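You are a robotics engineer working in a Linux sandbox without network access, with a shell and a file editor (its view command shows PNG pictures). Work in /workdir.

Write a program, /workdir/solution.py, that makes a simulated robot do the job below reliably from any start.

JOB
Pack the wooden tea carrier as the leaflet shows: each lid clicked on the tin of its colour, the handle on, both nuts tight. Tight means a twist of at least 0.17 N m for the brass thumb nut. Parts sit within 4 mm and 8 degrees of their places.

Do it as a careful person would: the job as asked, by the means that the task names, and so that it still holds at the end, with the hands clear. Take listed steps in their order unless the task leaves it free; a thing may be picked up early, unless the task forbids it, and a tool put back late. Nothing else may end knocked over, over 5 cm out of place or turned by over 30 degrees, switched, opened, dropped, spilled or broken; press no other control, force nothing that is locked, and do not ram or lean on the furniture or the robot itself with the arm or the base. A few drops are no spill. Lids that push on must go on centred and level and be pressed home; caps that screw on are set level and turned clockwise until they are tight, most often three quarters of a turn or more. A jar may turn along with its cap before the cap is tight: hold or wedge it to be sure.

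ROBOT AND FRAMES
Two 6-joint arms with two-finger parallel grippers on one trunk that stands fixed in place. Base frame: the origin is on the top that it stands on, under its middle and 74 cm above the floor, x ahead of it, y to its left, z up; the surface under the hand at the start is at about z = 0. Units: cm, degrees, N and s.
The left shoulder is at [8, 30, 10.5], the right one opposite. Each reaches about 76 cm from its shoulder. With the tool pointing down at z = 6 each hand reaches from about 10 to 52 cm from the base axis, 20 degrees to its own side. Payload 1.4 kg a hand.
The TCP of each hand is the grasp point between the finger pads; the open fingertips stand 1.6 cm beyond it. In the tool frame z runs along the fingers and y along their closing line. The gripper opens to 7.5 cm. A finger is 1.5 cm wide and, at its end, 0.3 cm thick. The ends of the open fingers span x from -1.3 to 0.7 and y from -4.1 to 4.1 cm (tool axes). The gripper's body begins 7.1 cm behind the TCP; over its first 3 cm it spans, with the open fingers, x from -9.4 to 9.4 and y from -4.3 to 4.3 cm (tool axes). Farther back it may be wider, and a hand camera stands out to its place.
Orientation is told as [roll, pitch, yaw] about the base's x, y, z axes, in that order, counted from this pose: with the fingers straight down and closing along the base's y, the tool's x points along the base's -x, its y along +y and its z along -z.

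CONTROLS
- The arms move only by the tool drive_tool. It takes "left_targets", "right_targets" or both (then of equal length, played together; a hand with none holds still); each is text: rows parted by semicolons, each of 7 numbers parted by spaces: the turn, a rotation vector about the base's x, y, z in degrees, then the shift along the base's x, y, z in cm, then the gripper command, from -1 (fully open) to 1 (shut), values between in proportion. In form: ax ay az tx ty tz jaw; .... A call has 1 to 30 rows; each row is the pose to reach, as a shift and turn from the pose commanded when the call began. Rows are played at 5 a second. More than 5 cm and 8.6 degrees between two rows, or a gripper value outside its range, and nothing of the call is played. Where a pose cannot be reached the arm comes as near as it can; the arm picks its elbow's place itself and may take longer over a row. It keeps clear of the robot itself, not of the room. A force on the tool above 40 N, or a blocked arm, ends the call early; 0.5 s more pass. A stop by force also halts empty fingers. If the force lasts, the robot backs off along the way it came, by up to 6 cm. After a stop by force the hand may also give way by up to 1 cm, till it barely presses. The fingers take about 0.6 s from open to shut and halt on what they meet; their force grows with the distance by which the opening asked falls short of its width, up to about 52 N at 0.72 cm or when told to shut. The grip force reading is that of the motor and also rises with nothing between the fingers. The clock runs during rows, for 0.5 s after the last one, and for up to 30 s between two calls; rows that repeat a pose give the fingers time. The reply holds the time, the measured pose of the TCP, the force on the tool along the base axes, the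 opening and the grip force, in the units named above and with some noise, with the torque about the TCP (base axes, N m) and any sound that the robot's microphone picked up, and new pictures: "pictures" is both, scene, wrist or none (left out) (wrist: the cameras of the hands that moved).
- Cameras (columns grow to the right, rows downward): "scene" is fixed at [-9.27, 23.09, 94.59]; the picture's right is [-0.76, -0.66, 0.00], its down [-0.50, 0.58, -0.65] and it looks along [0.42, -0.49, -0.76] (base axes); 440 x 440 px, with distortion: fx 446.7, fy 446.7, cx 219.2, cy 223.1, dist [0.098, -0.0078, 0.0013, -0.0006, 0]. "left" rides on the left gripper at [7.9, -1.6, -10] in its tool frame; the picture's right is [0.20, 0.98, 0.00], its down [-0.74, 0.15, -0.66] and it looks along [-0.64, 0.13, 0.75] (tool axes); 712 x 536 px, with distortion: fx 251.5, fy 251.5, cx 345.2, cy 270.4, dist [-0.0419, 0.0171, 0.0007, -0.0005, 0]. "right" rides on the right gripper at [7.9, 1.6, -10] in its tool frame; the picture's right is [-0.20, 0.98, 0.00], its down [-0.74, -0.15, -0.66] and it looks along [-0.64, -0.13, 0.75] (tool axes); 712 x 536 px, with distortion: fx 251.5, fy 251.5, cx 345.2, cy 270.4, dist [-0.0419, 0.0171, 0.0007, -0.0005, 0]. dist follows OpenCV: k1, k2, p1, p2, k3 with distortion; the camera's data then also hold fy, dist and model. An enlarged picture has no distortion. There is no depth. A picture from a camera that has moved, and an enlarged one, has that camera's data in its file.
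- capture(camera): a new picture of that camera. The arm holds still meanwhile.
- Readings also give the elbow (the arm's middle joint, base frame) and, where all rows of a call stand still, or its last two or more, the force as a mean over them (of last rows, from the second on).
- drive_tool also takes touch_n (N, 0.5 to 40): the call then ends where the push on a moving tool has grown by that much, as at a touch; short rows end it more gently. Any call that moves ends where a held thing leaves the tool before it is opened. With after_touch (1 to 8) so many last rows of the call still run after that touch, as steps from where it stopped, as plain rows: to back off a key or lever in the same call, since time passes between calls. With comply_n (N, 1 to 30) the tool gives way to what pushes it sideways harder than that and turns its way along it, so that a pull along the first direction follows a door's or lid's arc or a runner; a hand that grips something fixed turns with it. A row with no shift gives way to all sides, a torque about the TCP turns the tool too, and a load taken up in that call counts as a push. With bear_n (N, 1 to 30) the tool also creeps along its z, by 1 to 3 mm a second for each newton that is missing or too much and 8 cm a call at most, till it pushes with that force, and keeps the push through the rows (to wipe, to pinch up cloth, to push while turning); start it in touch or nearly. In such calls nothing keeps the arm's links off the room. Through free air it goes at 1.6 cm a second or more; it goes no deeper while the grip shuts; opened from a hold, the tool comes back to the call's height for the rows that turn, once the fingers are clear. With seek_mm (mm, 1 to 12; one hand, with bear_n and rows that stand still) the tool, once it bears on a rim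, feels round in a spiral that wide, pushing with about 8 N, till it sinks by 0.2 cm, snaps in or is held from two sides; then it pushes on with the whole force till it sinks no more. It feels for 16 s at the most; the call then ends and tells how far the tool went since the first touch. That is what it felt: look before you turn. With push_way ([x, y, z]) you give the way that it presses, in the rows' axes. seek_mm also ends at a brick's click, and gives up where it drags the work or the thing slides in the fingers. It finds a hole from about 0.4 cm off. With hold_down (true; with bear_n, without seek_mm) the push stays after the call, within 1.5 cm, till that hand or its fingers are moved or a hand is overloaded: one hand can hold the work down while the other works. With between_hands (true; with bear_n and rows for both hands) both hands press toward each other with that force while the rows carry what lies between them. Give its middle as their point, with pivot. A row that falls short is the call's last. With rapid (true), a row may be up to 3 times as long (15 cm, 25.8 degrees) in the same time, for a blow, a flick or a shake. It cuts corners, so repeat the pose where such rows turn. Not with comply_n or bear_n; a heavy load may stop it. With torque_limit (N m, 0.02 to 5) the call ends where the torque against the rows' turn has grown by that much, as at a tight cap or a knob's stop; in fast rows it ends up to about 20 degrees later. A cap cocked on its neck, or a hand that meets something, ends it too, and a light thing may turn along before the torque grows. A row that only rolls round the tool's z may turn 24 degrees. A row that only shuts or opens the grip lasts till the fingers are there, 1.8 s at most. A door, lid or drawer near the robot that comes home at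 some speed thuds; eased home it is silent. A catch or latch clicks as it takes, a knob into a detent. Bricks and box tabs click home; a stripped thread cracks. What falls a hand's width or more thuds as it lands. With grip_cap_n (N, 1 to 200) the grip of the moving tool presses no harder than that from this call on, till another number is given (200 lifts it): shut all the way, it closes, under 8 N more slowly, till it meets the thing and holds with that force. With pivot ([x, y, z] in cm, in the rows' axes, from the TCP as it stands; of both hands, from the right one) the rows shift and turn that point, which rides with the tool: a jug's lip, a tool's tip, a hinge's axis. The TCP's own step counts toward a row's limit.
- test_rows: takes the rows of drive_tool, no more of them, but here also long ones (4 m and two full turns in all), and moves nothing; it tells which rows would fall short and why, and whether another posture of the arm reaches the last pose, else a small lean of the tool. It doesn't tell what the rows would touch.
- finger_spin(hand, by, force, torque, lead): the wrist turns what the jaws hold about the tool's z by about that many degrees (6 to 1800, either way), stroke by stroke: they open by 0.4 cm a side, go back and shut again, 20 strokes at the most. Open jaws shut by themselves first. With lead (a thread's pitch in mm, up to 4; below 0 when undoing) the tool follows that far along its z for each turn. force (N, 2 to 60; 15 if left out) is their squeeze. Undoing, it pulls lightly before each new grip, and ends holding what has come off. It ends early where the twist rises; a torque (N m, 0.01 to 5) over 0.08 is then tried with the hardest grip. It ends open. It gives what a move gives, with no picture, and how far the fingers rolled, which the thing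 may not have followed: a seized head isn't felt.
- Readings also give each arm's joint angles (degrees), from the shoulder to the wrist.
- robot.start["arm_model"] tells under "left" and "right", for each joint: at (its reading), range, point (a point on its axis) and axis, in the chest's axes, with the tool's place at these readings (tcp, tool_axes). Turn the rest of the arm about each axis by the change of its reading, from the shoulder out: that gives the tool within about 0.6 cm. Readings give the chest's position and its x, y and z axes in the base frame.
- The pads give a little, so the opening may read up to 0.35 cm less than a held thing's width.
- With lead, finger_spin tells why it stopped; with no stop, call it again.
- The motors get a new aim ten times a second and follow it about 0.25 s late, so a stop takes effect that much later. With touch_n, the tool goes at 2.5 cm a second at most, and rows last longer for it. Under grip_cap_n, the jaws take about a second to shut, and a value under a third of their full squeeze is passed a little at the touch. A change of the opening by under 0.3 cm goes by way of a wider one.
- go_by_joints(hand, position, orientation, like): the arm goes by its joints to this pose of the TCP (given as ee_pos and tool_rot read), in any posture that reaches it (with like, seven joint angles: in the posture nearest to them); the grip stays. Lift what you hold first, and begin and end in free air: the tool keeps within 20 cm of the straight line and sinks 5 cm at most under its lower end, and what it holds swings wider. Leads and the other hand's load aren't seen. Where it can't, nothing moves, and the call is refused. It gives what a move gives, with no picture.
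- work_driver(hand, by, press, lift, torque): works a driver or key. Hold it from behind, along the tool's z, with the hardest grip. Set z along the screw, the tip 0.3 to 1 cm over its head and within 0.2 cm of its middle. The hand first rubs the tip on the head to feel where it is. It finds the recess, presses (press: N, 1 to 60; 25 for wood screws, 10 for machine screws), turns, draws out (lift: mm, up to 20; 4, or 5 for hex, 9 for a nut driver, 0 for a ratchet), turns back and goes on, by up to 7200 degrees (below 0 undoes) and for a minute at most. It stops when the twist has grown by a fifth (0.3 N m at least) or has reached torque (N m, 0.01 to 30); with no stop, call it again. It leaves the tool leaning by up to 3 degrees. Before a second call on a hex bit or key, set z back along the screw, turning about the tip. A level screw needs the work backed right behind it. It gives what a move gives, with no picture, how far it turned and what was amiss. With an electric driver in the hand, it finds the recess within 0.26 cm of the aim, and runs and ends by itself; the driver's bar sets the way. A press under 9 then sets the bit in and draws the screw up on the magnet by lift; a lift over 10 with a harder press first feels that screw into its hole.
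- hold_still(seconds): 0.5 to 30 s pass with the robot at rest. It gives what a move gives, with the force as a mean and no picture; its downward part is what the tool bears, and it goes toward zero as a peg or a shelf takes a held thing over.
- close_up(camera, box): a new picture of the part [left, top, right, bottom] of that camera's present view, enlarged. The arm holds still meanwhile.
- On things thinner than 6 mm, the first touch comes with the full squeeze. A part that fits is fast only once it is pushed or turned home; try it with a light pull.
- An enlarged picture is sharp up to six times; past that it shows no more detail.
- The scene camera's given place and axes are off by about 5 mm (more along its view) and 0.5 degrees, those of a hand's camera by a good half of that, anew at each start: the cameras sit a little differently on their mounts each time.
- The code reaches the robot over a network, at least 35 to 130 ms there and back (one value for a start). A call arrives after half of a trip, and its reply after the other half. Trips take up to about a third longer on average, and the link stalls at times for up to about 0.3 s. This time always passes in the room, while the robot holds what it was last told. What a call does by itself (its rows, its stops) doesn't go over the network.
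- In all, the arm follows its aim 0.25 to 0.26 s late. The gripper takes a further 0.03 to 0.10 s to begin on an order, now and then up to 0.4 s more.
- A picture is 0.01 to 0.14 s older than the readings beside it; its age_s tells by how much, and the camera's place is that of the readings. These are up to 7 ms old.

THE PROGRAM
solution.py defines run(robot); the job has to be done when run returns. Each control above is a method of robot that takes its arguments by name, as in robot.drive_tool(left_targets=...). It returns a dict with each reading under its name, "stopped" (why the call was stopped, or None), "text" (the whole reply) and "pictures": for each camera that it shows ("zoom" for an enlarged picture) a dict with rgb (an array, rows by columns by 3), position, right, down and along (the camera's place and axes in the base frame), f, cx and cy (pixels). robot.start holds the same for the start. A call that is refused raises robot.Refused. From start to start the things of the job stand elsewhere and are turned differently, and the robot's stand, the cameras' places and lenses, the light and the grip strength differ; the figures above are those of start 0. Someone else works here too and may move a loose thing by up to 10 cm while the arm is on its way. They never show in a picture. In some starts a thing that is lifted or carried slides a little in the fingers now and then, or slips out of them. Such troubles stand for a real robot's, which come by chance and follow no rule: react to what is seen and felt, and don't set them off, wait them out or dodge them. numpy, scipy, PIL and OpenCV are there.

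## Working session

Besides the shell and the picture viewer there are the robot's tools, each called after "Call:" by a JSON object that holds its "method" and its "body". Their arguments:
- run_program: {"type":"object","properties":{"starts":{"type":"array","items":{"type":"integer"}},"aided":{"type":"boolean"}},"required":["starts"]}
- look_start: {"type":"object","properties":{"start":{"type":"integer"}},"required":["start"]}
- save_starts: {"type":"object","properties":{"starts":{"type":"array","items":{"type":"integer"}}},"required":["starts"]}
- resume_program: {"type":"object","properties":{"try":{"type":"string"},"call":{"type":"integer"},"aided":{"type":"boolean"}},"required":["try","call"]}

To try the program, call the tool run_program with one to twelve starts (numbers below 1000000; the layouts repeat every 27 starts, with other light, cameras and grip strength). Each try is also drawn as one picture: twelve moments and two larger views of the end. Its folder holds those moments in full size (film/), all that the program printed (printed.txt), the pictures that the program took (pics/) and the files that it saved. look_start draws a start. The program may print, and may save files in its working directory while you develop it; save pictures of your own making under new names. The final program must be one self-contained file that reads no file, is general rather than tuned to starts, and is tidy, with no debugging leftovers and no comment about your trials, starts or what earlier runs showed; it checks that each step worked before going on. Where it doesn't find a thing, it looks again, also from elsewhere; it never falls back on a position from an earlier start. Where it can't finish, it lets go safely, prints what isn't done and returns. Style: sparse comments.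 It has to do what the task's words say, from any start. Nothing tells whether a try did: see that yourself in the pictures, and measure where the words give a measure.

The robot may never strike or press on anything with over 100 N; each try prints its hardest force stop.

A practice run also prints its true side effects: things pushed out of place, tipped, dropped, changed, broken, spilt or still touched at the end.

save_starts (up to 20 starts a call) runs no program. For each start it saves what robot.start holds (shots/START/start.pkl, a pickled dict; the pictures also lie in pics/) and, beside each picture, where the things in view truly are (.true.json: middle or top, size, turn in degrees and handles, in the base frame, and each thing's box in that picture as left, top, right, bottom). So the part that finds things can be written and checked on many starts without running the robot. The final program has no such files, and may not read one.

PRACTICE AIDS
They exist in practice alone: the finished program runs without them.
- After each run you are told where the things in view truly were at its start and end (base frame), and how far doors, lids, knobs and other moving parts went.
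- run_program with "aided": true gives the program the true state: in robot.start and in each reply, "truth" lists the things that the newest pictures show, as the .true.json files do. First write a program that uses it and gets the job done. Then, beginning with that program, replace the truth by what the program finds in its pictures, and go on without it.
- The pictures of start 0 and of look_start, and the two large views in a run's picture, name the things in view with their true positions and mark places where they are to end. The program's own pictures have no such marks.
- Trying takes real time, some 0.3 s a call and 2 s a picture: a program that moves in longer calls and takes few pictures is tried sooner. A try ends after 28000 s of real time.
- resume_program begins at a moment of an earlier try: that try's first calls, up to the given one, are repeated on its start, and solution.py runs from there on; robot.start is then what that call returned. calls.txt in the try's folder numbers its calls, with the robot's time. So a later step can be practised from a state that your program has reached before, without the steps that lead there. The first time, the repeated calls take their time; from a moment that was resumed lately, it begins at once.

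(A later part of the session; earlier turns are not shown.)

```bash
cd /workdir && ls && wc -l src/*.py && cat build.py
```

```text
base0.py
build.py
carfit.pkl
dev.py
devtail.py
exp1.py
exp2.py
exp3.py
exp4.py
exp5.py
exp6.py
exp7.py
kin.py
kin2.py
lay.py
lg.py
mont.py
off.py
pics
prof.py
runs
shots
solution.py
src
src_old
st.py
start0
sv.py
t1.py
t10.py
t11.py
t12.py
t13.py
t14.py
t15.py
t16.py
t17.py
t18.py
t19.py
t2.py
t20.py
t21.py
t22.py
t23.py
t24.py
t25.py
t26.py
t27.py
t28.py
t29.py
t3.py
t30.py
t31.py
t32.py
t4.py
t5.py
t6.py
t7.py
t8.py
t9.py
v
vis0.py
  223 src/a_kin.py
  195 src/b_view.py
  128 src/c_shapes.py
  132 src/d_cal.py
  202 src/e_find.py
  147 src/f_plan.py
   79 src/g_scene.py
  121 src/h_arm.py
  215 src/i_job.py
  392 src/j_job.py
 1834 total
import glob, sys, pickle, zlib, base64
src = "".join(open(f).read() for f in sorted(glob.glob("/workdir/src/*.py")))
args = sys.argv[1:]
if args[:1] == ["final"]:
    src = "".join(l for l in src.splitlines(True) if "#DBG" not in l)
else:
    if args[:1] == ["resume"]:
        c = pickle.load(open(args[1] + "/ckpt.pkl", "rb"))[int(args[2])]; args = args[3:]
        print("resume at call", c["call"], "done", c["done"])
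        src += "\n\nimport zlib, base64, pickle\nSAVED = pickle.loads(zlib.decompress(base64.b64decode(%r)))\n" % base64.b64encode(zlib.compress(pickle.dumps(c)))
        src += "\n\ndef run(robot):\n    job = restore(robot, SAVED)\n    job.pack()\n    job.retire()\n"
    for f in args:
        src += "\n\n" + open(f).read()
    src += open("/workdir/devtail.py").read()
compile(src, "solution.py", "exec")
open("/workdir/solution.py", "w").write(src)

import ast, builtins, dis, types, collections
code = compile(src, "solution.py", "exec"); ns = {"__name__": "x"}; exec(code, ns); used = collections.Counter()
def walk(c):
    for i in dis.get_instructions(c):
        if i.opname in ("LOAD_GLOBAL", "LOAD_NAME"): used[i.argval] += 1
        if i.opname == "LOAD_GLOBAL" and i.argval not in ns and not hasattr(builtins, i.argval): print("UNDEFINED", i.argval, c.co_name)
    for k in c.co_consts:
        if isinstance(k, types.CodeType): walk(k)
walk(code)
tree = ast.parse(src); known = {n.name for n in ast.walk(tree) if isinstance(n, ast.FunctionDef)}
known |= {n.attr for n in ast.walk(tree) if isinstance(n, ast.Attribute) and isinstance(n.ctx, ast.Store)}
known |= {n.id for n in ast.walk(tree) if isinstance(n, ast.Name) and isinstance(n.ctx, ast.Store)}
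for n in ast.walk(tree):
    if isinstance(n, ast.Attribute) and n.attr not in known:
        base = n.value.id if isinstance(n.value, ast.Name) else n.value.attr if isinstance(n.value, ast.Attribute) else ""
        if base in ("self", "arm", "scene", "kind", "thing", "cal", "view", "planner", "job", "held"): print("UNKNOWN", base, n.attr, n.lineno)
if args[:1] == ["final"]:
    attrs = {n.attr for n in ast.walk(tree) if isinstance(n, ast.Attribute) and isinstance(n.ctx, ast.Load)}
    print("unused:", [k for k in ns if not used[k] and not k.startswith("__") and k != "run"],
          [n.name for c in tree.body if isinstance(c, ast.ClassDef) for n in c.body if isinstance(n, ast.FunctionDef) and n.name not in attrs and n.name[0] != "_"])
```

```bash
cd /workdir && cat src/j_job.py
```

```text
# ---------------------------------------------------------------- picking up and setting down

LEANS = (0, 6, 12, 18, 24, 30, 36, 42, 48, -8, -16)
RELEASE_GAP, PICK_GAP = 0.35, 0.75


class Mover(Looker):
    def plan_pick(self, thing, grip, without=()):
        """The best pose for this grip on the thing: its cost, the pose and the path up from it."""
        picker = self.planner([thing, *without], thing.kind.width + 2 * PICK_GAP)
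        picker.load = apply(inverse(grip), thing.shape.skin())
        return picker.choose(spun(thing.place, thing.kind.yaws) @ grip, 1.5)

    def easiest_pick(self, thing, without=()):
        grips = itertools.product(LEANS, (0,) if thing.kind.circle else (-2.8, 0, 2.8))
        picks = {grip: self.plan_pick(thing, grip_for(thing.kind, *grip), without) for grip in grips}
        return picks[min(picks, key=lambda grip: picks[grip][0] + abs(grip[0]) / 24)]

    def plan_put(self, thing, grip, target):
        below = [other for other in self.scene.things if other.seat is not None
                 and other.shape.distance(apply(inverse(self.scene.pose_of(other)), target[:3, 3])) < 0.1]
        putter = self.planner([thing, *below], thing.kind.width + 2 * RELEASE_GAP)
        putter.load = apply(inverse(grip), thing.shape.skin())
        roll = 35 if thing.kind.name == "nut" and target[2, 3] > DECK else 113
        return putter.choose(spun(target, thing.kind.yaws) @ grip, thing.kind.rim, roll)

    def fetch(self, thing, seat):
        """Picks the thing up in a grip that also suits its seat, by way of a better spot on the table if need be."""
        kind, target = thing.kind, self.scene.cal.carrier @ seat
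        puts = {lean: self.plan_put(thing, grip_for(kind, lean), target)[0] + abs(lean) / 12
                for lean in (LEANS if kind.leans else (0,))}
        for staged in (False, True):
            easiest = self.easiest_pick(thing)
            if easiest[2] is None:
                self.unblock(thing)
                easiest = self.easiest_pick(thing)
            picks = {lean: self.plan_pick(thing, grip_for(kind, lean)) for lean in puts}
            lean = min(puts, key=lambda lean: picks[lean][0] + puts[lean])
            note("fetch", thing.name, "picks", np.array([p[0] for p in picks.values()]), "puts", np.array(list(puts.values())), lean, round(easiest[0], 2))  #DBG
            if not np.isfinite(min(puts.values())):
                raise Mishap(f"the place of the {thing.name} can't be reached")
            if staged or picks[lean][0] + puts[lean] < easiest[0] + min(puts.values()) + 3:
                return self.pick(thing, picks[lean])
            self.pick(thing, easiest)
            self.set_down()

    def unblock(self, thing):
        """Sets aside a neighbour that keeps the hand from the thing."""
        for other in sorted(self.scene.loose(), key=lambda other: norm(other.place[:2, 3] - thing.place[:2, 3]))[1:5]:
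            if self.easiest_pick(thing, [other])[2] is not None and self.set_aside(other):
                return

    def set_aside(self, thing, keep_clear=()):
        plan = self.easiest_pick(thing)
        if plan[2] is not None:
            keep_clear = [(thing.shape, thing.place), *keep_clear]
            self.pick(thing, plan)
            self.set_down(keep_clear)
        return plan[2] is not None

    def descend(self, path, height):
        heights = forward(path, self.scene.cal.errors)[:, 2, 3]
        self.move((path[heights >= min(height, heights[-1])][::-1], SLOW))

    def close_on(self, T, pad, width, force, name):
        """Takes the open fingers the last bit of the way to T and shuts them."""
        if not self.creep(shifted(T, 0.3 * Z), 10):
            raise Mishap(f"the fingers met something at the {name}")
        self.arm.settle(T, pad[None], 0.1)
        self.arm.shut(force)
        note("   shut", self.arm.width, self.arm.reply["right_grip_force"], difference(self.arm.tool, T))  #DBG
        if abs(self.arm.width - width + 0.15) > 0.5:
            self.arm.open(width + 2 * PICK_GAP)
            raise Mishap(f"the {name} wasn't gripped")

    def pick(self, thing, plan):
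        kind, (_, T, path) = thing.kind, plan
        if path is None:
            raise Mishap(f"the {thing.name} can't be reached")
        grip = inverse(thing.place) @ T
        note("pick", thing.name, thing.place[:2, 3], "cost", round(_, 2), "q", path[0].round(), path[-1].round())  #DBG
        self.arm.jaw = jaw_for(kind.width + 2 * PICK_GAP)
        self.travel(path[-1])
        self.locate(thing)
        self.descend(path, thing.shape.height + 2.8)
        self.locate(thing)
        self.close_on(thing.place @ grip, kind.pad, kind.width, kind.force, thing.name)
        grip = inverse(self.arm.tool) @ thing.place
        self.held, self.grip = thing, shifted(grip, -apply(grip, grip_for(kind, 0)[:3, 3])[1] * Y)

    def tool_for(self, target):
        """The tool's pose that stands the held thing at the target with the least turn."""
        now = self.arm.tool @ self.grip
        R = upright(now) @ now[:3, :3]
        if not self.held.kind.circle:
            R = turn(2, (heading(target[:3, 0]) - heading(R[:, 0]) + 90) % 180 - 90) @ R
        return pose(target[:3, 3], R) @ inverse(self.grip)

    def height_over(self, target):
        return (self.arm.tool @ self.grip - target)[2, 3]

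    def approach(self, target, height):
        """Brings the held thing to about this height above the target."""
        thing = self.held
        for look in (True, False):
            cost, T, path = self.plan_put(thing, inverse(self.grip), target())
            if path is None:
                raise Mishap(f"the {thing.name} can't be put in place in this grip")
            note("put", thing.name, "cost", round(cost, 2), "q", path[0].round(), path[-1].round())  #DBG
            if look or abs(path[-1] - self.arm.q).max() > 4:
                self.travel(path[-1])
            if look:
                view = self.arm.look()
                self.track_grip(view)
                if self.track_carrier(view) is None:
                    self.find_carrier()
        self.descend(path, T[2, 3] + height)

    def free_spots(self, thing, keep_clear):
        """Roomy places on the table where the arm reaches well, the best first."""
        spots = np.array([carrier_pose([*(ARM_AXIS + radius * turn(2, azimuth) @ X)[:2], azimuth + yaw])
                          for radius in range(22, 46, 3) for azimuth in range(-85, 60, 6)
                          for yaw in ((0,) if thing.kind.circle else (0, 45, -45))])
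        obstacles = [*self.scene.obstacles([thing]), *self.scene.clutter, *keep_clear]
        room = gaps_to(apply(spots, thing.shape.skin()[::2]), obstacles, 6.0)
        cost = norm(spots[:, :2, 3] - self.arm.tool[:2, 3]) / 60 + abs(norm(spots[:, :2, 3] - ARM_AXIS[:2]) - 28) / 10 - room
        return spots[[i for i in np.argsort(cost) if room[i] > 1.5]]

    def set_down(self, keep_clear=()):
        thing = self.held
        spots = self.free_spots(thing, keep_clear)[:12]
        costs = [self.plan_put(thing, inverse(self.grip), spot)[0] + 0.2 * i for i, spot in enumerate(spots)]
        if not np.isfinite(min(costs, default=np.inf)):
            raise Mishap(f"there is no room to set the {thing.name} down")
        spot = spots[np.argmin(costs)]
        self.approach(lambda: spot, 2.0)
        self.track_grip(self.arm.look())
        self.move((self.arm.line(self.tool_for(shifted(spot, 1.2 * Z))), SLOW))
        self.creep(self.tool_for(shifted(spot, -0.3 * Z)), 6, 0.4)
        T = self.arm.tool @ self.grip
        thing.place = carrier_pose([*T[:2, 3], heading(T[:3, 0])])
        self.held = None
        self.withdraw([thing])

    def withdraw(self, without):
        if self.arm.jaw == 1:
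            self.arm.open(self.arm.width + 0.15 + 2 * RELEASE_GAP)
        self.move((self.way_up(self.planner(without)), SLOW))


# ---------------------------------------------------------------- the job

AIMS = np.r_[np.zeros((3, 3)), 0.07 * ring(4), 0.14 * ring(6)]
TIGHT = 0.36  # N m as read; joint friction may make up about 0.08 of it
NEAREST_POCKET = 12.0


class Job(Mover):
    def make_room(self):
        """Turns the carrier a little outward if a pocket is too near the arm, and frees the handle if it lies close by."""
        scene = self.scene

        def nearest(T):
            return norm(apply(T, np.c_[CARRIER.pockets[:, :2], np.zeros(len(CARRIER.pockets))])[:, :2] - ARM_AXIS[:2]).min()

        near, far = sorted((T[:3, 3] for _, T in posts(scene.cal.carrier)), key=lambda post: norm(post - ARM_AXIS))
        if nearest(scene.cal.carrier) < NEAREST_POCKET:
            angle = min(np.arange(-12, 12.1), key=lambda a: abs(nearest(turned_about(scene.cal.carrier, far, turn(2, a))) - 13.5))
            goal = [(CARRIER, turned_about(scene.cal.carrier, far, turn(2, angle)))]
            for thing in scene.loose():
                if gaps_to(apply(thing.place, thing.shape.skin())[None], goal)[0] < 1.2:
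                    self.set_aside(thing, goal)
            self.drag(near, far, angle)
        for bar in scene.of("handle"):
            middle = apply(bar.place, np.outer([-5, 0, 5], X) + Z) if bar.place is not None else None
            if middle is not None and gaps_to(middle[None], [(CARRIER, scene.cal.carrier)], 6)[0] < 5:
                self.set_aside(bar)

    def drag(self, post, pivot, angle):
        """Slides the empty carrier round the pivot by one of its posts."""
        arm, width = self.arm, 2 * POST.radius
        planner = self.planner(width=width + 3)
        planner.obstacles = [(shape, T) for shape, T in planner.obstacles if shape is not POST or norm(T[:3, 3] - post) > 1]
        _, T, path = planner.choose(hand_pose(post + 8 * Z, np.arange(0, 360, 7.5)), 1.5, roll=100)
        if path is None:
            raise Mishap("the carrier can't be reached")
        note("drag", post, angle, path[0].round(), path[-1].round())  #DBG
        arm.jaw = jaw_for(width + 3)
        self.travel(path[-1])
        self.track_carrier(arm.look())
        self.descend(path, 9.5)
        self.close_on(T, np.zeros(3), width, 20, "post")
        self.move((arm.joints(turned_about(arm.tool, pivot, turn(2, np.linspace(0, angle, 6)[1:]))), 0.4))
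        T = turned_about(self.scene.cal.carrier, pivot, turn(2, angle))
        self.scene.cal = self.scene.cal.moved([*T[:2, 3], heading(T[:3, 0])])
        arm.open(width + 3)
        self.move((arm.line(shifted(arm.tool, (HOVER - arm.tool[2, 3]) * Z)), SLOW))
        self.find_carrier()

    def sight(self, seat):
        """The seat's pose as seen now, together with the held thing."""
        view = self.arm.look()
        if not self.track_grip(view):
            raise Mishap(f"the {self.held.name} isn't seen in the fingers")
        carrier = self.track_carrier(view)
        if carrier is None:
            raise Mishap("the carrier isn't where it was")
        return carrier @ seat

    def aims(self, seat):
        """Holds the thing just above its seat, again and again with a slightly different aim."""
        kind = self.held.kind
        self.approach(lambda: self.scene.cal.carrier @ seat, kind.rim + 0.8)
        planned = self.grip
        for offset in AIMS:
            target = self.sight(seat)
            if norm(difference(self.grip, planned)[3:]) > 8:
                raise Mishap(f"the {self.held.name} has swung in the fingers")
            points = apply(self.grip, np.zeros((1, 3)) if kind.circle else np.outer([-POST_X, POST_X], X))
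            self.arm.settle(shifted(self.tool_for(target), offset + (kind.rim + 0.2) * Z), points, 0.05)
            yield target
        raise Mishap(f"the {self.held.name} didn't go into place")

    def lower(self, target, floor, stride, until):
        """Lowers the held thing in short steps, at most to this height over the target; returns the way commanded."""
        start = asked = self.height_over(target)
        while asked > floor + 0.01 and not until(self.height_over(target) - asked):
            drop = min(stride, asked - floor)
            self.lift(-drop, 0.4)
            asked -= drop
            note("   lower", round(asked, 2), (self.arm.tool @ self.grip - target)[:3, 3], self.arm.force)  #DBG
        return start - asked

    def insert(self, seat):
        depth = 0.75 if self.held.kind.circle else 0.3  # from this height it slides home by its own weight
        for target in self.aims(seat):
            drop = self.lower(target, 0.05, 0.55, lambda lag: lag > 0.3 or self.arm.force[2] > 7)
            if self.height_over(target) < depth:
                target = self.sight(seat)
                note("   inserted", (self.arm.tool @ self.grip - target)[:3, 3], round(tilt(self.arm.tool @ self.grip), 1))  #DBG
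                if self.height_over(target) < depth + 0.2 and tilt(self.arm.tool @ self.grip) < MOST_EASE + 2:
                    return
            self.lift(drop)

    def cap(self, seat):
        arm = self.arm
        arm.snapped = False
        for target in self.aims(seat):
            drop = self.lower(target, 0.3, 0.55, lambda lag: lag > 0.3)
            drop += self.lower(target, -0.6, 0.2, lambda lag: arm.snapped or arm.force[2] > 18)
            if arm.snapped:
                self.lift(-0.15)
                return self.lift(0.3)
            self.lift(drop)

    def start_nut(self, seat):
        """Sets the nut on its stud and turns it until a light pull finds it held."""
        arm = self.arm
        for target in self.aims(seat):
            drop = self.lower(target, 0.55, 0.4, lambda lag: False)
            drop += self.lower(target, 0.0, 0.15, lambda lag: arm.force[2] > 4 or lag > 0.25)
            self.move((arm.swing((arm.tool @ self.grip)[:3, 3], -60), CARRY))
            height = self.height_over(target)
            self.lift(0.45)
            note("   pull", round(height, 2), round(self.height_over(target) - height, 2), arm.force)  #DBG
            if self.height_over(target) - height < 0.2 and arm.force[2] < -3:
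                return self.lift(-0.3)
            self.move((arm.swing((arm.tool @ self.grip)[:3, 3], 60), CARRY))
            self.lift(drop - 0.45)

    def tighten(self, nut):
        """Turns the started nut down, stroke by stroke, until it bears the twist."""
        arm, kind, turns = self.arm, nut.kind, 0
        grip = shifted(grip_for(kind, 0), 0.2 * Z)
        while turns < 10:
            arm.open(kind.width + 1.1)
            self.move(([arm.q, *arm.swing(self.scene.pose_of(nut)[:3, 3], 260)], FAST))
            self.track_carrier(arm.look())
            target = self.scene.pose_of(nut)
            yaw = heading((inverse(target) @ arm.tool @ inverse(grip))[:3, 0])
            arm.settle(spun(target, yaw) @ grip, kind.pad[None], 0.08)
            arm.shut(kind.force)
            if abs(arm.width - kind.width + 0.15) > 0.4:
                raise Mishap("the nut wasn't gripped")
            start = arm.tool
            tight = self.stroke(target[:3, 3])
            turns += (heading(start[:3, 0]) - heading(arm.tool[:3, 0]) + 20) % 360 / 360 - 20 / 360
            note("   stroke", round(turns, 2), apply(arm.tool, kind.pad) - target[:3, 3], arm.force, arm.torque, arm.width)  #DBG
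            if tight:
                return
        raise Mishap("the nut doesn't get tight")

    def stroke(self, centre):
        """Turns the nut as far as the wrist goes, in small steps once it resists; True if it is tight."""
        arm = self.arm
        for _ in range(40):
            resists = arm.stopped or arm.torque[2] > 0.14
            path = arm.swing(centre, -3, 114) if resists else arm.swing(centre, -260)
            if len(path) < (1 if resists else 3):
                break
            if resists:
                self.move((path, 1.0), rest=3)
                note("      twist", arm.q[5].round(), arm.torque, arm.force)  #DBG
                if arm.torque[2] > TIGHT:
                    return True
            else:
                self.move((path, CARRY), torque_limit=0.12)
        return False

    def place(self, thing, seat):
        if thing.seat is None:
            self.fetch(thing, seat)
            {"lid": self.cap, "nut": self.start_nut}.get(thing.kind.name, self.insert)(seat)
            thing.place, thing.seat, self.held = None, seat, None
        if thing.kind.name == "nut":
            self.tighten(thing)
        self.withdraw([thing])
        if not self.seated(thing):
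            raise Mishap(f"the {thing.name} doesn't sit in its place")
        thing.done = True

    def recover(self, thing):
        """After a mishap: frees the hand and makes sure where the thing is."""
        if self.held:
            self.set_down()
        self.withdraw([thing])
        if thing and thing.seat is not None:
            seat = thing.seat
            thing.lose(self.scene.pose_of(thing)[:2, 3])
            if not self.find(thing):
                thing.seat = seat

    def next_step(self, kind):
        """The thing and seat of this kind to do next: tight seats near the arm first, and near things."""
        scene = self.scene

        def cost(step):
            thing, seat = step
            near = 70 if thing.place is None else norm(thing.place[:2, 3] - ARM_AXIS[:2])
            return norm((scene.cal.carrier @ seat)[:2, 3] - ARM_AXIS[:2]) + near / 10 + 5 * thing.mishaps

        return min(((t, seat) for t in scene.of(kind) if not t.done for seat in scene.free_seats(t)), key=cost, default=None)

    def attempt(self, action, thing=None):
        """Runs one step on an up-to-date scene; after a mishap it recovers and returns False."""
        for count in range(4):
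            try:
                if count:
                    self.recover(thing)
                    return False
                for lost in self.scene.missing():
                    if not self.find(lost):
                        lost.mishaps += 2
                        raise Mishap(f"the {lost.name} wasn't found")
                action()
                return True
            except Mishap as mishap:
                print(mishap)
                note("MISHAP", mishap)  #DBG
        raise Mishap("the hand can't get free")

    def pack(self):
        any(self.attempt(self.make_room) for _ in range(4))
        for kind in ("infuser", "glass", "tin", "lid", "handle", "nut"):
            while step := self.next_step(kind):
                checkpoint(self)  #DBG
                step[0].mishaps += not self.attempt(lambda: self.place(*step), step[0])
                if max(thing.mishaps for thing in self.scene.things) > 5:
                    raise Mishap("too many tries have failed")
        checkpoint(self)  #DBG

    def retire(self):
        """Lets go of whatever is still held, once it rests on something, and raises the hand clear."""
        if self.held:
            self.creep(shifted(self.arm.tool, -(self.arm.tool @ self.grip)[2, 3] * Z), 6)
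            self.held = None
        self.withdraw([])
        next(self.views_from(looks_at(self.scene.cal.carrier[:2, 3])), None)


def run(robot):
    job = Job(robot)
    for steps in ((job.survey, job.pack), (job.retire,)):
        try:
            for step in steps:
                step()
        except (Mishap, robot.Refused) as trouble:
            print(trouble)
    left = [thing.name for thing in job.scene.things if not thing.done]
    print("not done: " + ", ".join(left) if left else "the carrier is packed")
```

```bash
cd /workdir && cat src/a_kin.py src/b_view.py
```

```text
"""Packs the tea carrier with the right arm, guided by its hand camera. Units: cm, degrees, N."""
import itertools

import cv2
import numpy as np
from scipy.spatial.transform import Rotation

# ---------------------------------------------------------------- geometry

X, Y, Z = np.eye(3)


def turn(axis, degrees):
    a = np.radians(np.asarray(degrees, float))
    i, j = (axis + 1) % 3, (axis + 2) % 3
    R = np.zeros(a.shape + (3, 3))
    R[..., axis, axis] = 1
    R[..., i, i] = R[..., j, j] = np.cos(a)
    R[..., j, i], R[..., i, j] = np.sin(a), -np.sin(a)
    return R


def rot(vector):
    return Rotation.from_rotvec(vector, degrees=True).as_matrix()


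def rotvec(R):
    return Rotation.from_matrix(R).as_rotvec(degrees=True)


def pose(p=(0, 0, 0), R=np.eye(3)):
    p, R = np.asarray(p, float), np.asarray(R, float)
    T = np.zeros(np.broadcast_shapes(p.shape[:-1], R.shape[:-2]) + (4, 4))
    T[..., :3, :3], T[..., :3, 3], T[..., 3, 3] = R, p, 1
    return T


def inverse(T):
    return np.linalg.inv(T)


def apply(T, P):
    return np.asarray(P, float) @ np.swapaxes(T[..., :3, :3], -1, -2) + (T[..., None, :3, 3] if T.ndim > 2 else T[:3, 3])


def shifted(T, d):
    return pose(T[..., :3, 3] + d, T[..., :3, :3])


def nudged(T, twist):
    return pose(T[:3, 3] + twist[:3], rot(twist[3:]) @ T[:3, :3])


def turned_about(T, point, R):
    return pose(point, R) @ pose(-point) @ T


def difference(A, B):
    return np.r_[A[:3, 3] - B[:3, 3], rotvec(A[:3, :3] @ B[:3, :3].T)]


def norm(v):
    return np.linalg.norm(v, axis=-1)


def unit(v):
    return v / (norm(v)[..., None] + 1e-12)


def heading(v):
    return np.degrees(np.arctan2(v[..., 1], v[..., 0]))


def wrap(a):
    return (a + 180) % 360 - 180


def tilt(T):
    return np.degrees(np.arccos(np.clip(T[..., 2, 2], -1, 1)))


def upright(T):
    """The rotation that stands T's z axis up by the shortest way."""
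    axis = np.cross(T[:3, 2], Z)
    return rot(unit(axis) * tilt(T))


def ring(n):
    a = 2 * np.pi * (np.arange(n) + 0.5) / n
    return np.c_[np.cos(a), np.sin(a), np.zeros(n)]


# ---------------------------------------------------------------- the arm

DOWN = np.diag([-1.0, 1.0, -1.0])
ARM_AXIS = np.array([6.0, -30.0, 10.5])
SHOULDER, UPPER, FORE, WRIST, TOOL = 2.0, 26.4, np.array([24.5, 0, 6.0]), 7.4, np.array([4.4, 0, 16.63])
JOINT_LOW = np.array([-146.0, -86, 33, -86.5, 4, -116.5])
JOINT_HIGH = np.array([171.0, 116, 173, 87.3, 176, 116.5])
JOINT_MARGIN = 0.3

# The arm's errors: joint offsets, camera mount, tilt and height of the base, link lengths, sag.
OFFSET, MOUNT, BASE, LINKS, SAG = slice(0, 6), slice(6, 12), slice(12, 15), slice(15, 17), slice(17, 22)
ERROR_SPREAD = np.array([1e-3, 2, 2, 3, 3, 3, .3, .3, .3, .3, .3, .3, .8, .8, .8, .2, .2, .6, .6, .6, .3, .3])
NO_ERRORS = np.zeros(len(ERROR_SPREAD))
JOINT_PLAY = np.array([.12, .08, .1, .12, .12, .15])


def forward(q, errors=NO_ERRORS):
    q = np.asarray(q, float)
    upper = np.sin(np.radians(q[..., 1]))
    fore = np.sin(np.radians(q[..., 1] + q[..., 2] - 14))
    lean = np.sin(np.radians(q[..., 1] + q[..., 2] + q[..., 3]))
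    side = np.sin(np.radians(q[..., 4] - 90))
    s, zero = errors[SAG], 0 * upper
    q = q + errors[OFFSET] + np.stack([zero, s[0] * upper + s[1] * fore, s[2] * fore, s[3] * lean, s[4] * side, zero], -1)
    R = turn(0, errors[BASE][0]) @ turn(1, errors[BASE][1]) @ turn(2, q[..., 0])
    p = ARM_AXIS + errors[BASE][2] * Z + R @ (SHOULDER * X)
    R = R @ turn(1, q[..., 1])
    p = p + R @ ((UPPER + errors[LINKS][0]) * Z)
    R = R @ turn(1, q[..., 2] - 90)
    p = p + R @ (FORE + errors[LINKS][1] * X)
    R = R @ turn(1, q[..., 3] - 90)
    p = p - R @ (WRIST * Z)
    R = R @ turn(0, 90 - q[..., 4]) @ turn(2, -q[..., 5]) @ DOWN
    return pose(p + R @ TOOL, R)


def nominal_joints(T):
    R = T[..., :3, :3]
    w = T[..., :3, 3] - R @ TOOL - ARM_AXIS
    q1 = heading(w)
    L = turn(2, -q1) @ R
    side = np.degrees(np.arcsin(np.clip(L[..., 1, 2], -1, 1)))
    lean = np.degrees(np.arctan2(L[..., 0, 2], -L[..., 2, 2]))
    q6 = -heading((turn(0, -side) @ turn(1, lean) @ L @ DOWN)[..., 0])
    u = norm(w[..., :2]) - SHOULDER - WRIST * np.sin(np.radians(lean))
    v = w[..., 2] + WRIST * np.cos(np.radians(lean))
    fore = norm(FORE)
    bend = np.arccos(np.clip((u * u + v * v - UPPER ** 2 - fore ** 2) / (2 * UPPER * fore), -1, 1))
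    q2 = np.degrees(np.arctan2(u, v) - np.arctan2(fore * np.sin(bend), UPPER + fore * np.cos(bend)))
    q3 = np.degrees(bend + np.arctan2(FORE[2], FORE[0]))
    return np.stack([q1, q2, q3, 180 - lean - q2 - q3, 90 - side, q6], -1)


def joints_for(T, errors):
    """The joint readings at which the tool truly is at T."""
    q = nominal_joints(T)
    for _ in range(4):
        q = nominal_joints(T @ inverse(forward(q, errors)) @ forward(q))
    return q


def joint_room(q):
    return np.minimum(q - JOINT_LOW, JOINT_HIGH - q).min(-1)


def eased(T, errors):
    """The poses T, leaned outward as far as the wrist needs to reach them, and that lean."""
    lean = 0.0
    for _ in range(3):
        q = joints_for(T, errors)
        more = np.maximum(q[..., 3] - JOINT_HIGH[3] + 2 * JOINT_MARGIN, 0) / 1.25
        facing = turn(2, q[..., 0])
        T = pose(T[..., :3, 3], facing @ turn(1, -more) @ np.swapaxes(facing, -1, -2) @ T[..., :3, :3])
        lean = lean + more
    return T, lean


def hand_pose(p, yaw, lean=0.0):
    return pose(p, turn(2, yaw) @ turn(1, -np.asarray(lean, float)) @ DOWN)


# ---------------------------------------------------------------- the hand

# Sections of a finger: z, least x, thickness beyond the closing face.
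FINGER = np.array([[1.6, -0.45, 0.3], [0.8, -1.3, 0.45], [-1.2, -3.0, 0.9], [-3.2, -5.3, 1.95],
                   [-4.2, -6.9, 2.5], [-5.0, -9.4, 3.1], [-7.0, -9.4, 3.1]])
FINGER_FRONT = 0.7
FULL_OPENING = 7.5


def finger_corners(width, side):
    return np.array([[x, side * (width / 2 + y), z] for z, back, thick in FINGER
                     for x in (back, FINGER_FRONT) for y in (0, thick)])


def box_corners(low, high):
    return np.array(list(itertools.product(*zip(low, high))), float)


def box_points(low, high, spacing):
    """Points on the faces of a box."""
    axes = [np.linspace(a, b, int(np.ceil((b - a) / spacing)) + 1) for a, b in zip(low, high)]
    P = np.array(list(itertools.product(*axes)))
    return P[((P == low) | (P == high))[:, np.array(low) != high].any(1)]


FINGER_SKIN = np.concatenate([
    box_points((np.interp(-z, -FINGER[:, 0], FINGER[:, 1]), 0, z),
               (FINGER_FRONT, np.interp(-z, -FINGER[:, 0], FINGER[:, 2]), z), 0.75)
    for z in np.arange(1.6, -7, -0.6)])
BODY_SKIN = np.concatenate([box_points((-9.4, -4.3, -9.4), (0.9, 4.3, -6.9), 1.3),
                            box_points((6.4, 0.1, -11.6), (9.4, 3.1, -8.6), 1.0),
                            box_points((0.9, 0, -11), (6.4, 2, -9.6), 1.5)])
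LINK_RADIUS = 3.8


def hand_skin(width):
    finger = FINGER_SKIN + Y * width / 2
    return np.concatenate([finger, finger * [1, -1, 1], BODY_SKIN])


def link_points(q, tool):
    """Points along the middle of the upper arm, the forearm and the wrist."""
    out = turn(2, q[:, 0]) @ X
    a, b = np.radians(q[:, 1:2]), np.radians(q[:, 1:2] + q[:, 2:3] - 90)
    shoulder = ARM_AXIS + SHOULDER * out
    elbow = shoulder + UPPER * (np.sin(a) * out + np.cos(a) * Z)
    wrist = elbow + (FORE[0] * np.cos(b) + FORE[2] * np.sin(b)) * out + (FORE[2] * np.cos(b) - FORE[0] * np.sin(b)) * Z
    hub, neck = np.swapaxes(apply(tool, [-TOOL, (-TOOL[0], 0, -12)]), 0, 1)
    spans = ((shoulder, elbow, 10), (elbow, wrist, 10), (wrist, hub, 3), (hub, neck, 2))
    return np.stack([a + (b - a) * (i + 1) / n for a, b, n in spans for i in range(n)], 1)
# ---------------------------------------------------------------- pictures

class View:
    """A picture with the true pose of its camera as far as it is known."""

    def __init__(self, picture, mount, width):
        self.rgb = np.ascontiguousarray(picture["rgb"])
        self.f, self.centre = picture["f"], np.array([picture["cx"], picture["cy"]])
        self.dist = picture.get("dist", [0] * 5)
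        self.mount, self.width = mount, width
        self.q = nominal_joints(camera_pose(picture) @ inverse(mount))
        self.number = picture.get("number")  #DBG
        self.smooth = cv2.GaussianBlur(self.rgb.astype(np.float32), (0, 0), 0.7)
        self.size = np.array(self.rgb.shape[1::-1])
        self.white = None
        self.place(NO_ERRORS)

    def camera_at(self, errors, play=0.0):
        return forward(self.q + play, errors) @ nudged(self.mount, errors[MOUNT])

    def place(self, errors):
        self.tool, self.camera = forward(self.q, errors), self.camera_at(errors)
        self.covered = None
        return self

    @property
    def eye(self):
        return self.camera[:3, 3]

    def project(self, P):
        C = (P - self.eye) @ self.camera[:3, :3]
        depth = np.maximum(C[..., 2], 1e-3)
        x, y = np.clip(C[..., 0] / depth, -9, 9), np.clip(C[..., 1] / depth, -9, 9)
        k1, k2, p1, p2 = self.dist[:4]
        r2 = np.minimum(x * x + y * y, 4)
        gain = 1 + k1 * r2 + k2 * r2 * r2
        uv = np.stack([x * gain + 2 * p1 * x * y + p2 * (r2 + 2 * x * x),
                       y * gain + 2 * p2 * x * y + p1 * (r2 + 2 * y * y)], -1)
        return np.where(C[..., 2:] > 0.5, uv * self.f + self.centre, -1e4)

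    def sample(self, image, uv):
        flat = uv.reshape(-1, uv.shape[-2] if uv.ndim > 2 else 1, 2).astype(np.float32)
        parts = [cv2.remap(image, flat[i:i + 30000], None, cv2.INTER_LINEAR, borderMode=cv2.BORDER_REPLICATE)
                 for i in range(0, len(flat), 30000)]
        return np.concatenate(parts).reshape(uv.shape[:-1] + image.shape[2:])

    def hand_mask(self):
        if self.covered is None:
            mask = np.zeros(self.rgb.shape[:2], np.uint8)
            bodies = [box_corners((-9.4, -4.5, -9.4), (0.9, 4.5, -6.2)), box_corners((-7.3, -2.9, -14), (-1.5, 2.9, -9))]
            for side in (-1, 1):
                corners = finger_corners(self.width, side)
                bodies += [corners[i:i + 8] for i in range(0, len(corners) - 4, 4)]
            for body in bodies:
                uv = self.project(apply(self.tool, body))
                cv2.fillConvexPoly(mask, cv2.convexHull(uv[uv[:, 0] > -9e3].round().astype(np.int32)), 1)
            gap = cv2.distanceTransform(1 - mask, cv2.DIST_L2, 3)
            self.covered = (gap < 0.018 * self.f).astype(np.float32)
        return self.covered

    def shows(self, P, border=3):
        uv = self.project(P)
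        inside = ((uv > border) & (uv < self.size - 1 - border)).all(-1)
        return inside & (self.sample(self.hand_mask(), uv) < 0.5)

    def find_edges(self, P, tangent, sign, reach):
        """For each model point the nearby picture edge: offset along the normal, the normal, the contrast."""
        uv = self.project(P)
        along = unit(self.project(P + 0.02 * tangent) - uv)
        normal = np.c_[-along[:, 1], along[:, 0]]
        step = max(0.5, reach / 10)
        s = np.arange(-reach - 2 * step, reach + 2.01 * step, step)
        image = self.smooth if step <= 0.8 else cv2.GaussianBlur(self.smooth, (0, 0), 0.7 * step)
        line = uv[:, None] + s[None, :, None] * normal[:, None]
        left, middle, right = (self.sample(image, line + k * along[:, None]) for k in (-1.2, 0, 1.2))
        profile = (left + middle + right) / 3
        change = profile[:, 2:] - profile[:, :-2]
        grey = change @ np.float32([0.4, 0.4, 0.2])
        colour = norm(change - grey[..., None])
        slope = np.where(sign[:, None] == 0, np.hypot(grey, 0.8 * colour), grey * sign[:, None])
        level = profile[:, 2:-2].mean(-1) + 25
        peak = (slope[:, 1:-1] >= slope[:, :-2]) & (slope[:, 1:-1] >= slope[:, 2:])
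        peak &= norm(right - left)[:, 2:-2] / 2.4 < 0.6 * norm(change)[:, 1:-1] / (2 * step)
        contrast = np.where(peak, slope[:, 1:-1], 0) / level
        score = np.sqrt(np.maximum(contrast, 0)) * np.exp(-0.5 * (s[2:-2] / (0.8 * reach)) ** 2)
        rows, i = np.arange(len(P)), score.argmax(1)
        a, b, c = slope[rows, i], slope[rows, i + 1], slope[rows, i + 2]
        offset = s[i + 2] + step * np.clip(0.5 * (a - c) / np.minimum(a - 2 * b + c, -1e-6), -1, 1)
        return offset, normal, contrast[rows, i]

    def plane(self, grid, z):
        """The picture as seen straight down on the level z, and where that is valid."""
        uv = cv2.resize(self.project(grid.knots + z * Z).astype(np.float32), grid.size, interpolation=cv2.INTER_LINEAR)
        valid = cv2.remap(1 - self.hand_mask(), uv, None, cv2.INTER_NEAREST)
        return cv2.remap(self.smooth, uv, None, cv2.INTER_LINEAR, borderMode=cv2.BORDER_REPLICATE), valid

    def table_colour(self):
        if self.white is None:
            image, valid = self.plane(Grid(self.eye[:2] - 35, self.eye[:2] + 35, 1.0), 0)
            self.white = np.percentile(image[valid > 0] if valid.any() else self.smooth.reshape(-1, 3), 70, axis=0) + 3
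        return self.white


class Grid:
    def __init__(self, low, high, cell):
        self.low, self.cell = np.array(low, float), cell
        count = np.ceil((high - self.low) / (4 * cell)).astype(int)
        self.size = tuple(4 * count)
        self.knots = self.at(np.stack(np.meshgrid(*map(np.arange, count)), -1) * 4 + 1.5)
        self.points = self.at(np.stack(np.meshgrid(*map(np.arange, self.size)), -1))

    def at(self, index):
        return np.concatenate([self.low + self.cell * index, 0 * index[..., :1]], -1)

    def offsets(self, radius):
        n = int(radius / self.cell) + 1
        return np.stack(np.meshgrid(*[np.arange(-n, n + 1) * self.cell] * 2), -1)


def convolve(image, kernel):
    return cv2.filter2D(np.float32(image), -1, np.float32(kernel), borderType=cv2.BORDER_CONSTANT)


def camera_pose(picture):
    u, _, v = np.linalg.svd(np.array([picture["right"], picture["down"], picture["along"]]).T)
    return pose(picture["position"], u @ v)


class Fit:
    """Fits the edges of a shape to pictures, from a first pose and its covariance."""

    def __init__(self, views, shape, start, cov, reach, blockers=(), seed=None):
        self.pose = start if seed is None else seed
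        prior = np.linalg.inv(cov)
        self.info = np.zeros((6, 6))
        while True:
            finest = True
            rows = []
            for view in views:
                scale = view.f / norm(self.pose[:3, 3] - view.eye)
                least = 1.6 + view.f / 600
                finest &= reach * scale <= least
                rows.append(self.measure(view, shape, max(least, reach * scale), blockers))
            J, offset, weight, scale, found = (np.concatenate(r) for r in zip(*rows))
            self.expected = len(found)
            if found.sum() < 8:
                self.support, self.count = 0.0, 0
                break
            gap, step = difference(self.pose, start), np.zeros(6)
            for shrink in (1.0, 0.7, 0.5, 0.35, 0.35):
                miss = (offset - J @ step) / (shrink * scale)
                w = found * weight / (1 + miss ** 2) ** 2 / (0.5 * scale) ** 2 * min(1.0, 150 / found.sum())
                self.info = J.T @ (w[:, None] * J)
                step = np.linalg.solve(self.info + prior, J.T @ (w * offset) - prior @ gap)
            self.pose = nudged(self.pose, step)
            good = found & (abs(offset - J @ step) < 0.45 * scale)
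            self.count, self.support = good.sum(), (good * weight).sum() / weight.sum()
            if finest and (reach < 0.02 or abs(J @ step).mean() < 0.15):
                break
            reach *= 0.62
        self.cov = np.linalg.inv(self.info + prior)
        gap = difference(self.pose, start)
        self.surprise = np.sqrt(gap @ prior @ gap)

    def measure(self, view, shape, reach, blockers):
        P, tangent, sign, weight = shape.edges(apply(inverse(self.pose), view.eye))
        P, tangent = apply(self.pose, P), tangent @ self.pose[:3, :3].T
        keep = view.shows(P) & ~hidden(P, view.eye, blockers) if len(P) else []
        if np.sum(keep) == 0:
            return np.zeros((0, 6)), np.zeros(0), np.zeros(0), np.zeros(0), np.zeros(0, bool)
        P, tangent, sign, weight = P[keep], tangent[keep], sign[keep], weight[keep]
        offset, normal, contrast = view.find_edges(P, tangent, sign, reach)
        uv = view.project(P)
        G = np.stack([((view.project(P + 0.01 * e) - uv) * normal).sum(1) * 100 for e in (X, Y, Z)], 1)
        J = np.c_[G, np.radians(np.cross(P - self.pose[:3, 3], G))]
        return J, offset, weight, np.full(len(P), reach), contrast > 0.012


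def hidden(P, eye, blockers):
    out = np.zeros(len(P), bool)
    for shape, T in blockers:
        back = inverse(T)
        out |= shape.hides(apply(back, P), apply(back, eye), 0.12)
    return out


def spread(*sigmas):
    return np.diag(np.square(np.array(sigmas, float)))


def edge_set(parts):
    parts = [(P, np.broadcast_to(t, P.shape), np.full(len(P), s), np.full(len(P), w)) for P, t, s, w in parts]
    return tuple(np.concatenate(column) for column in zip(*parts))
```

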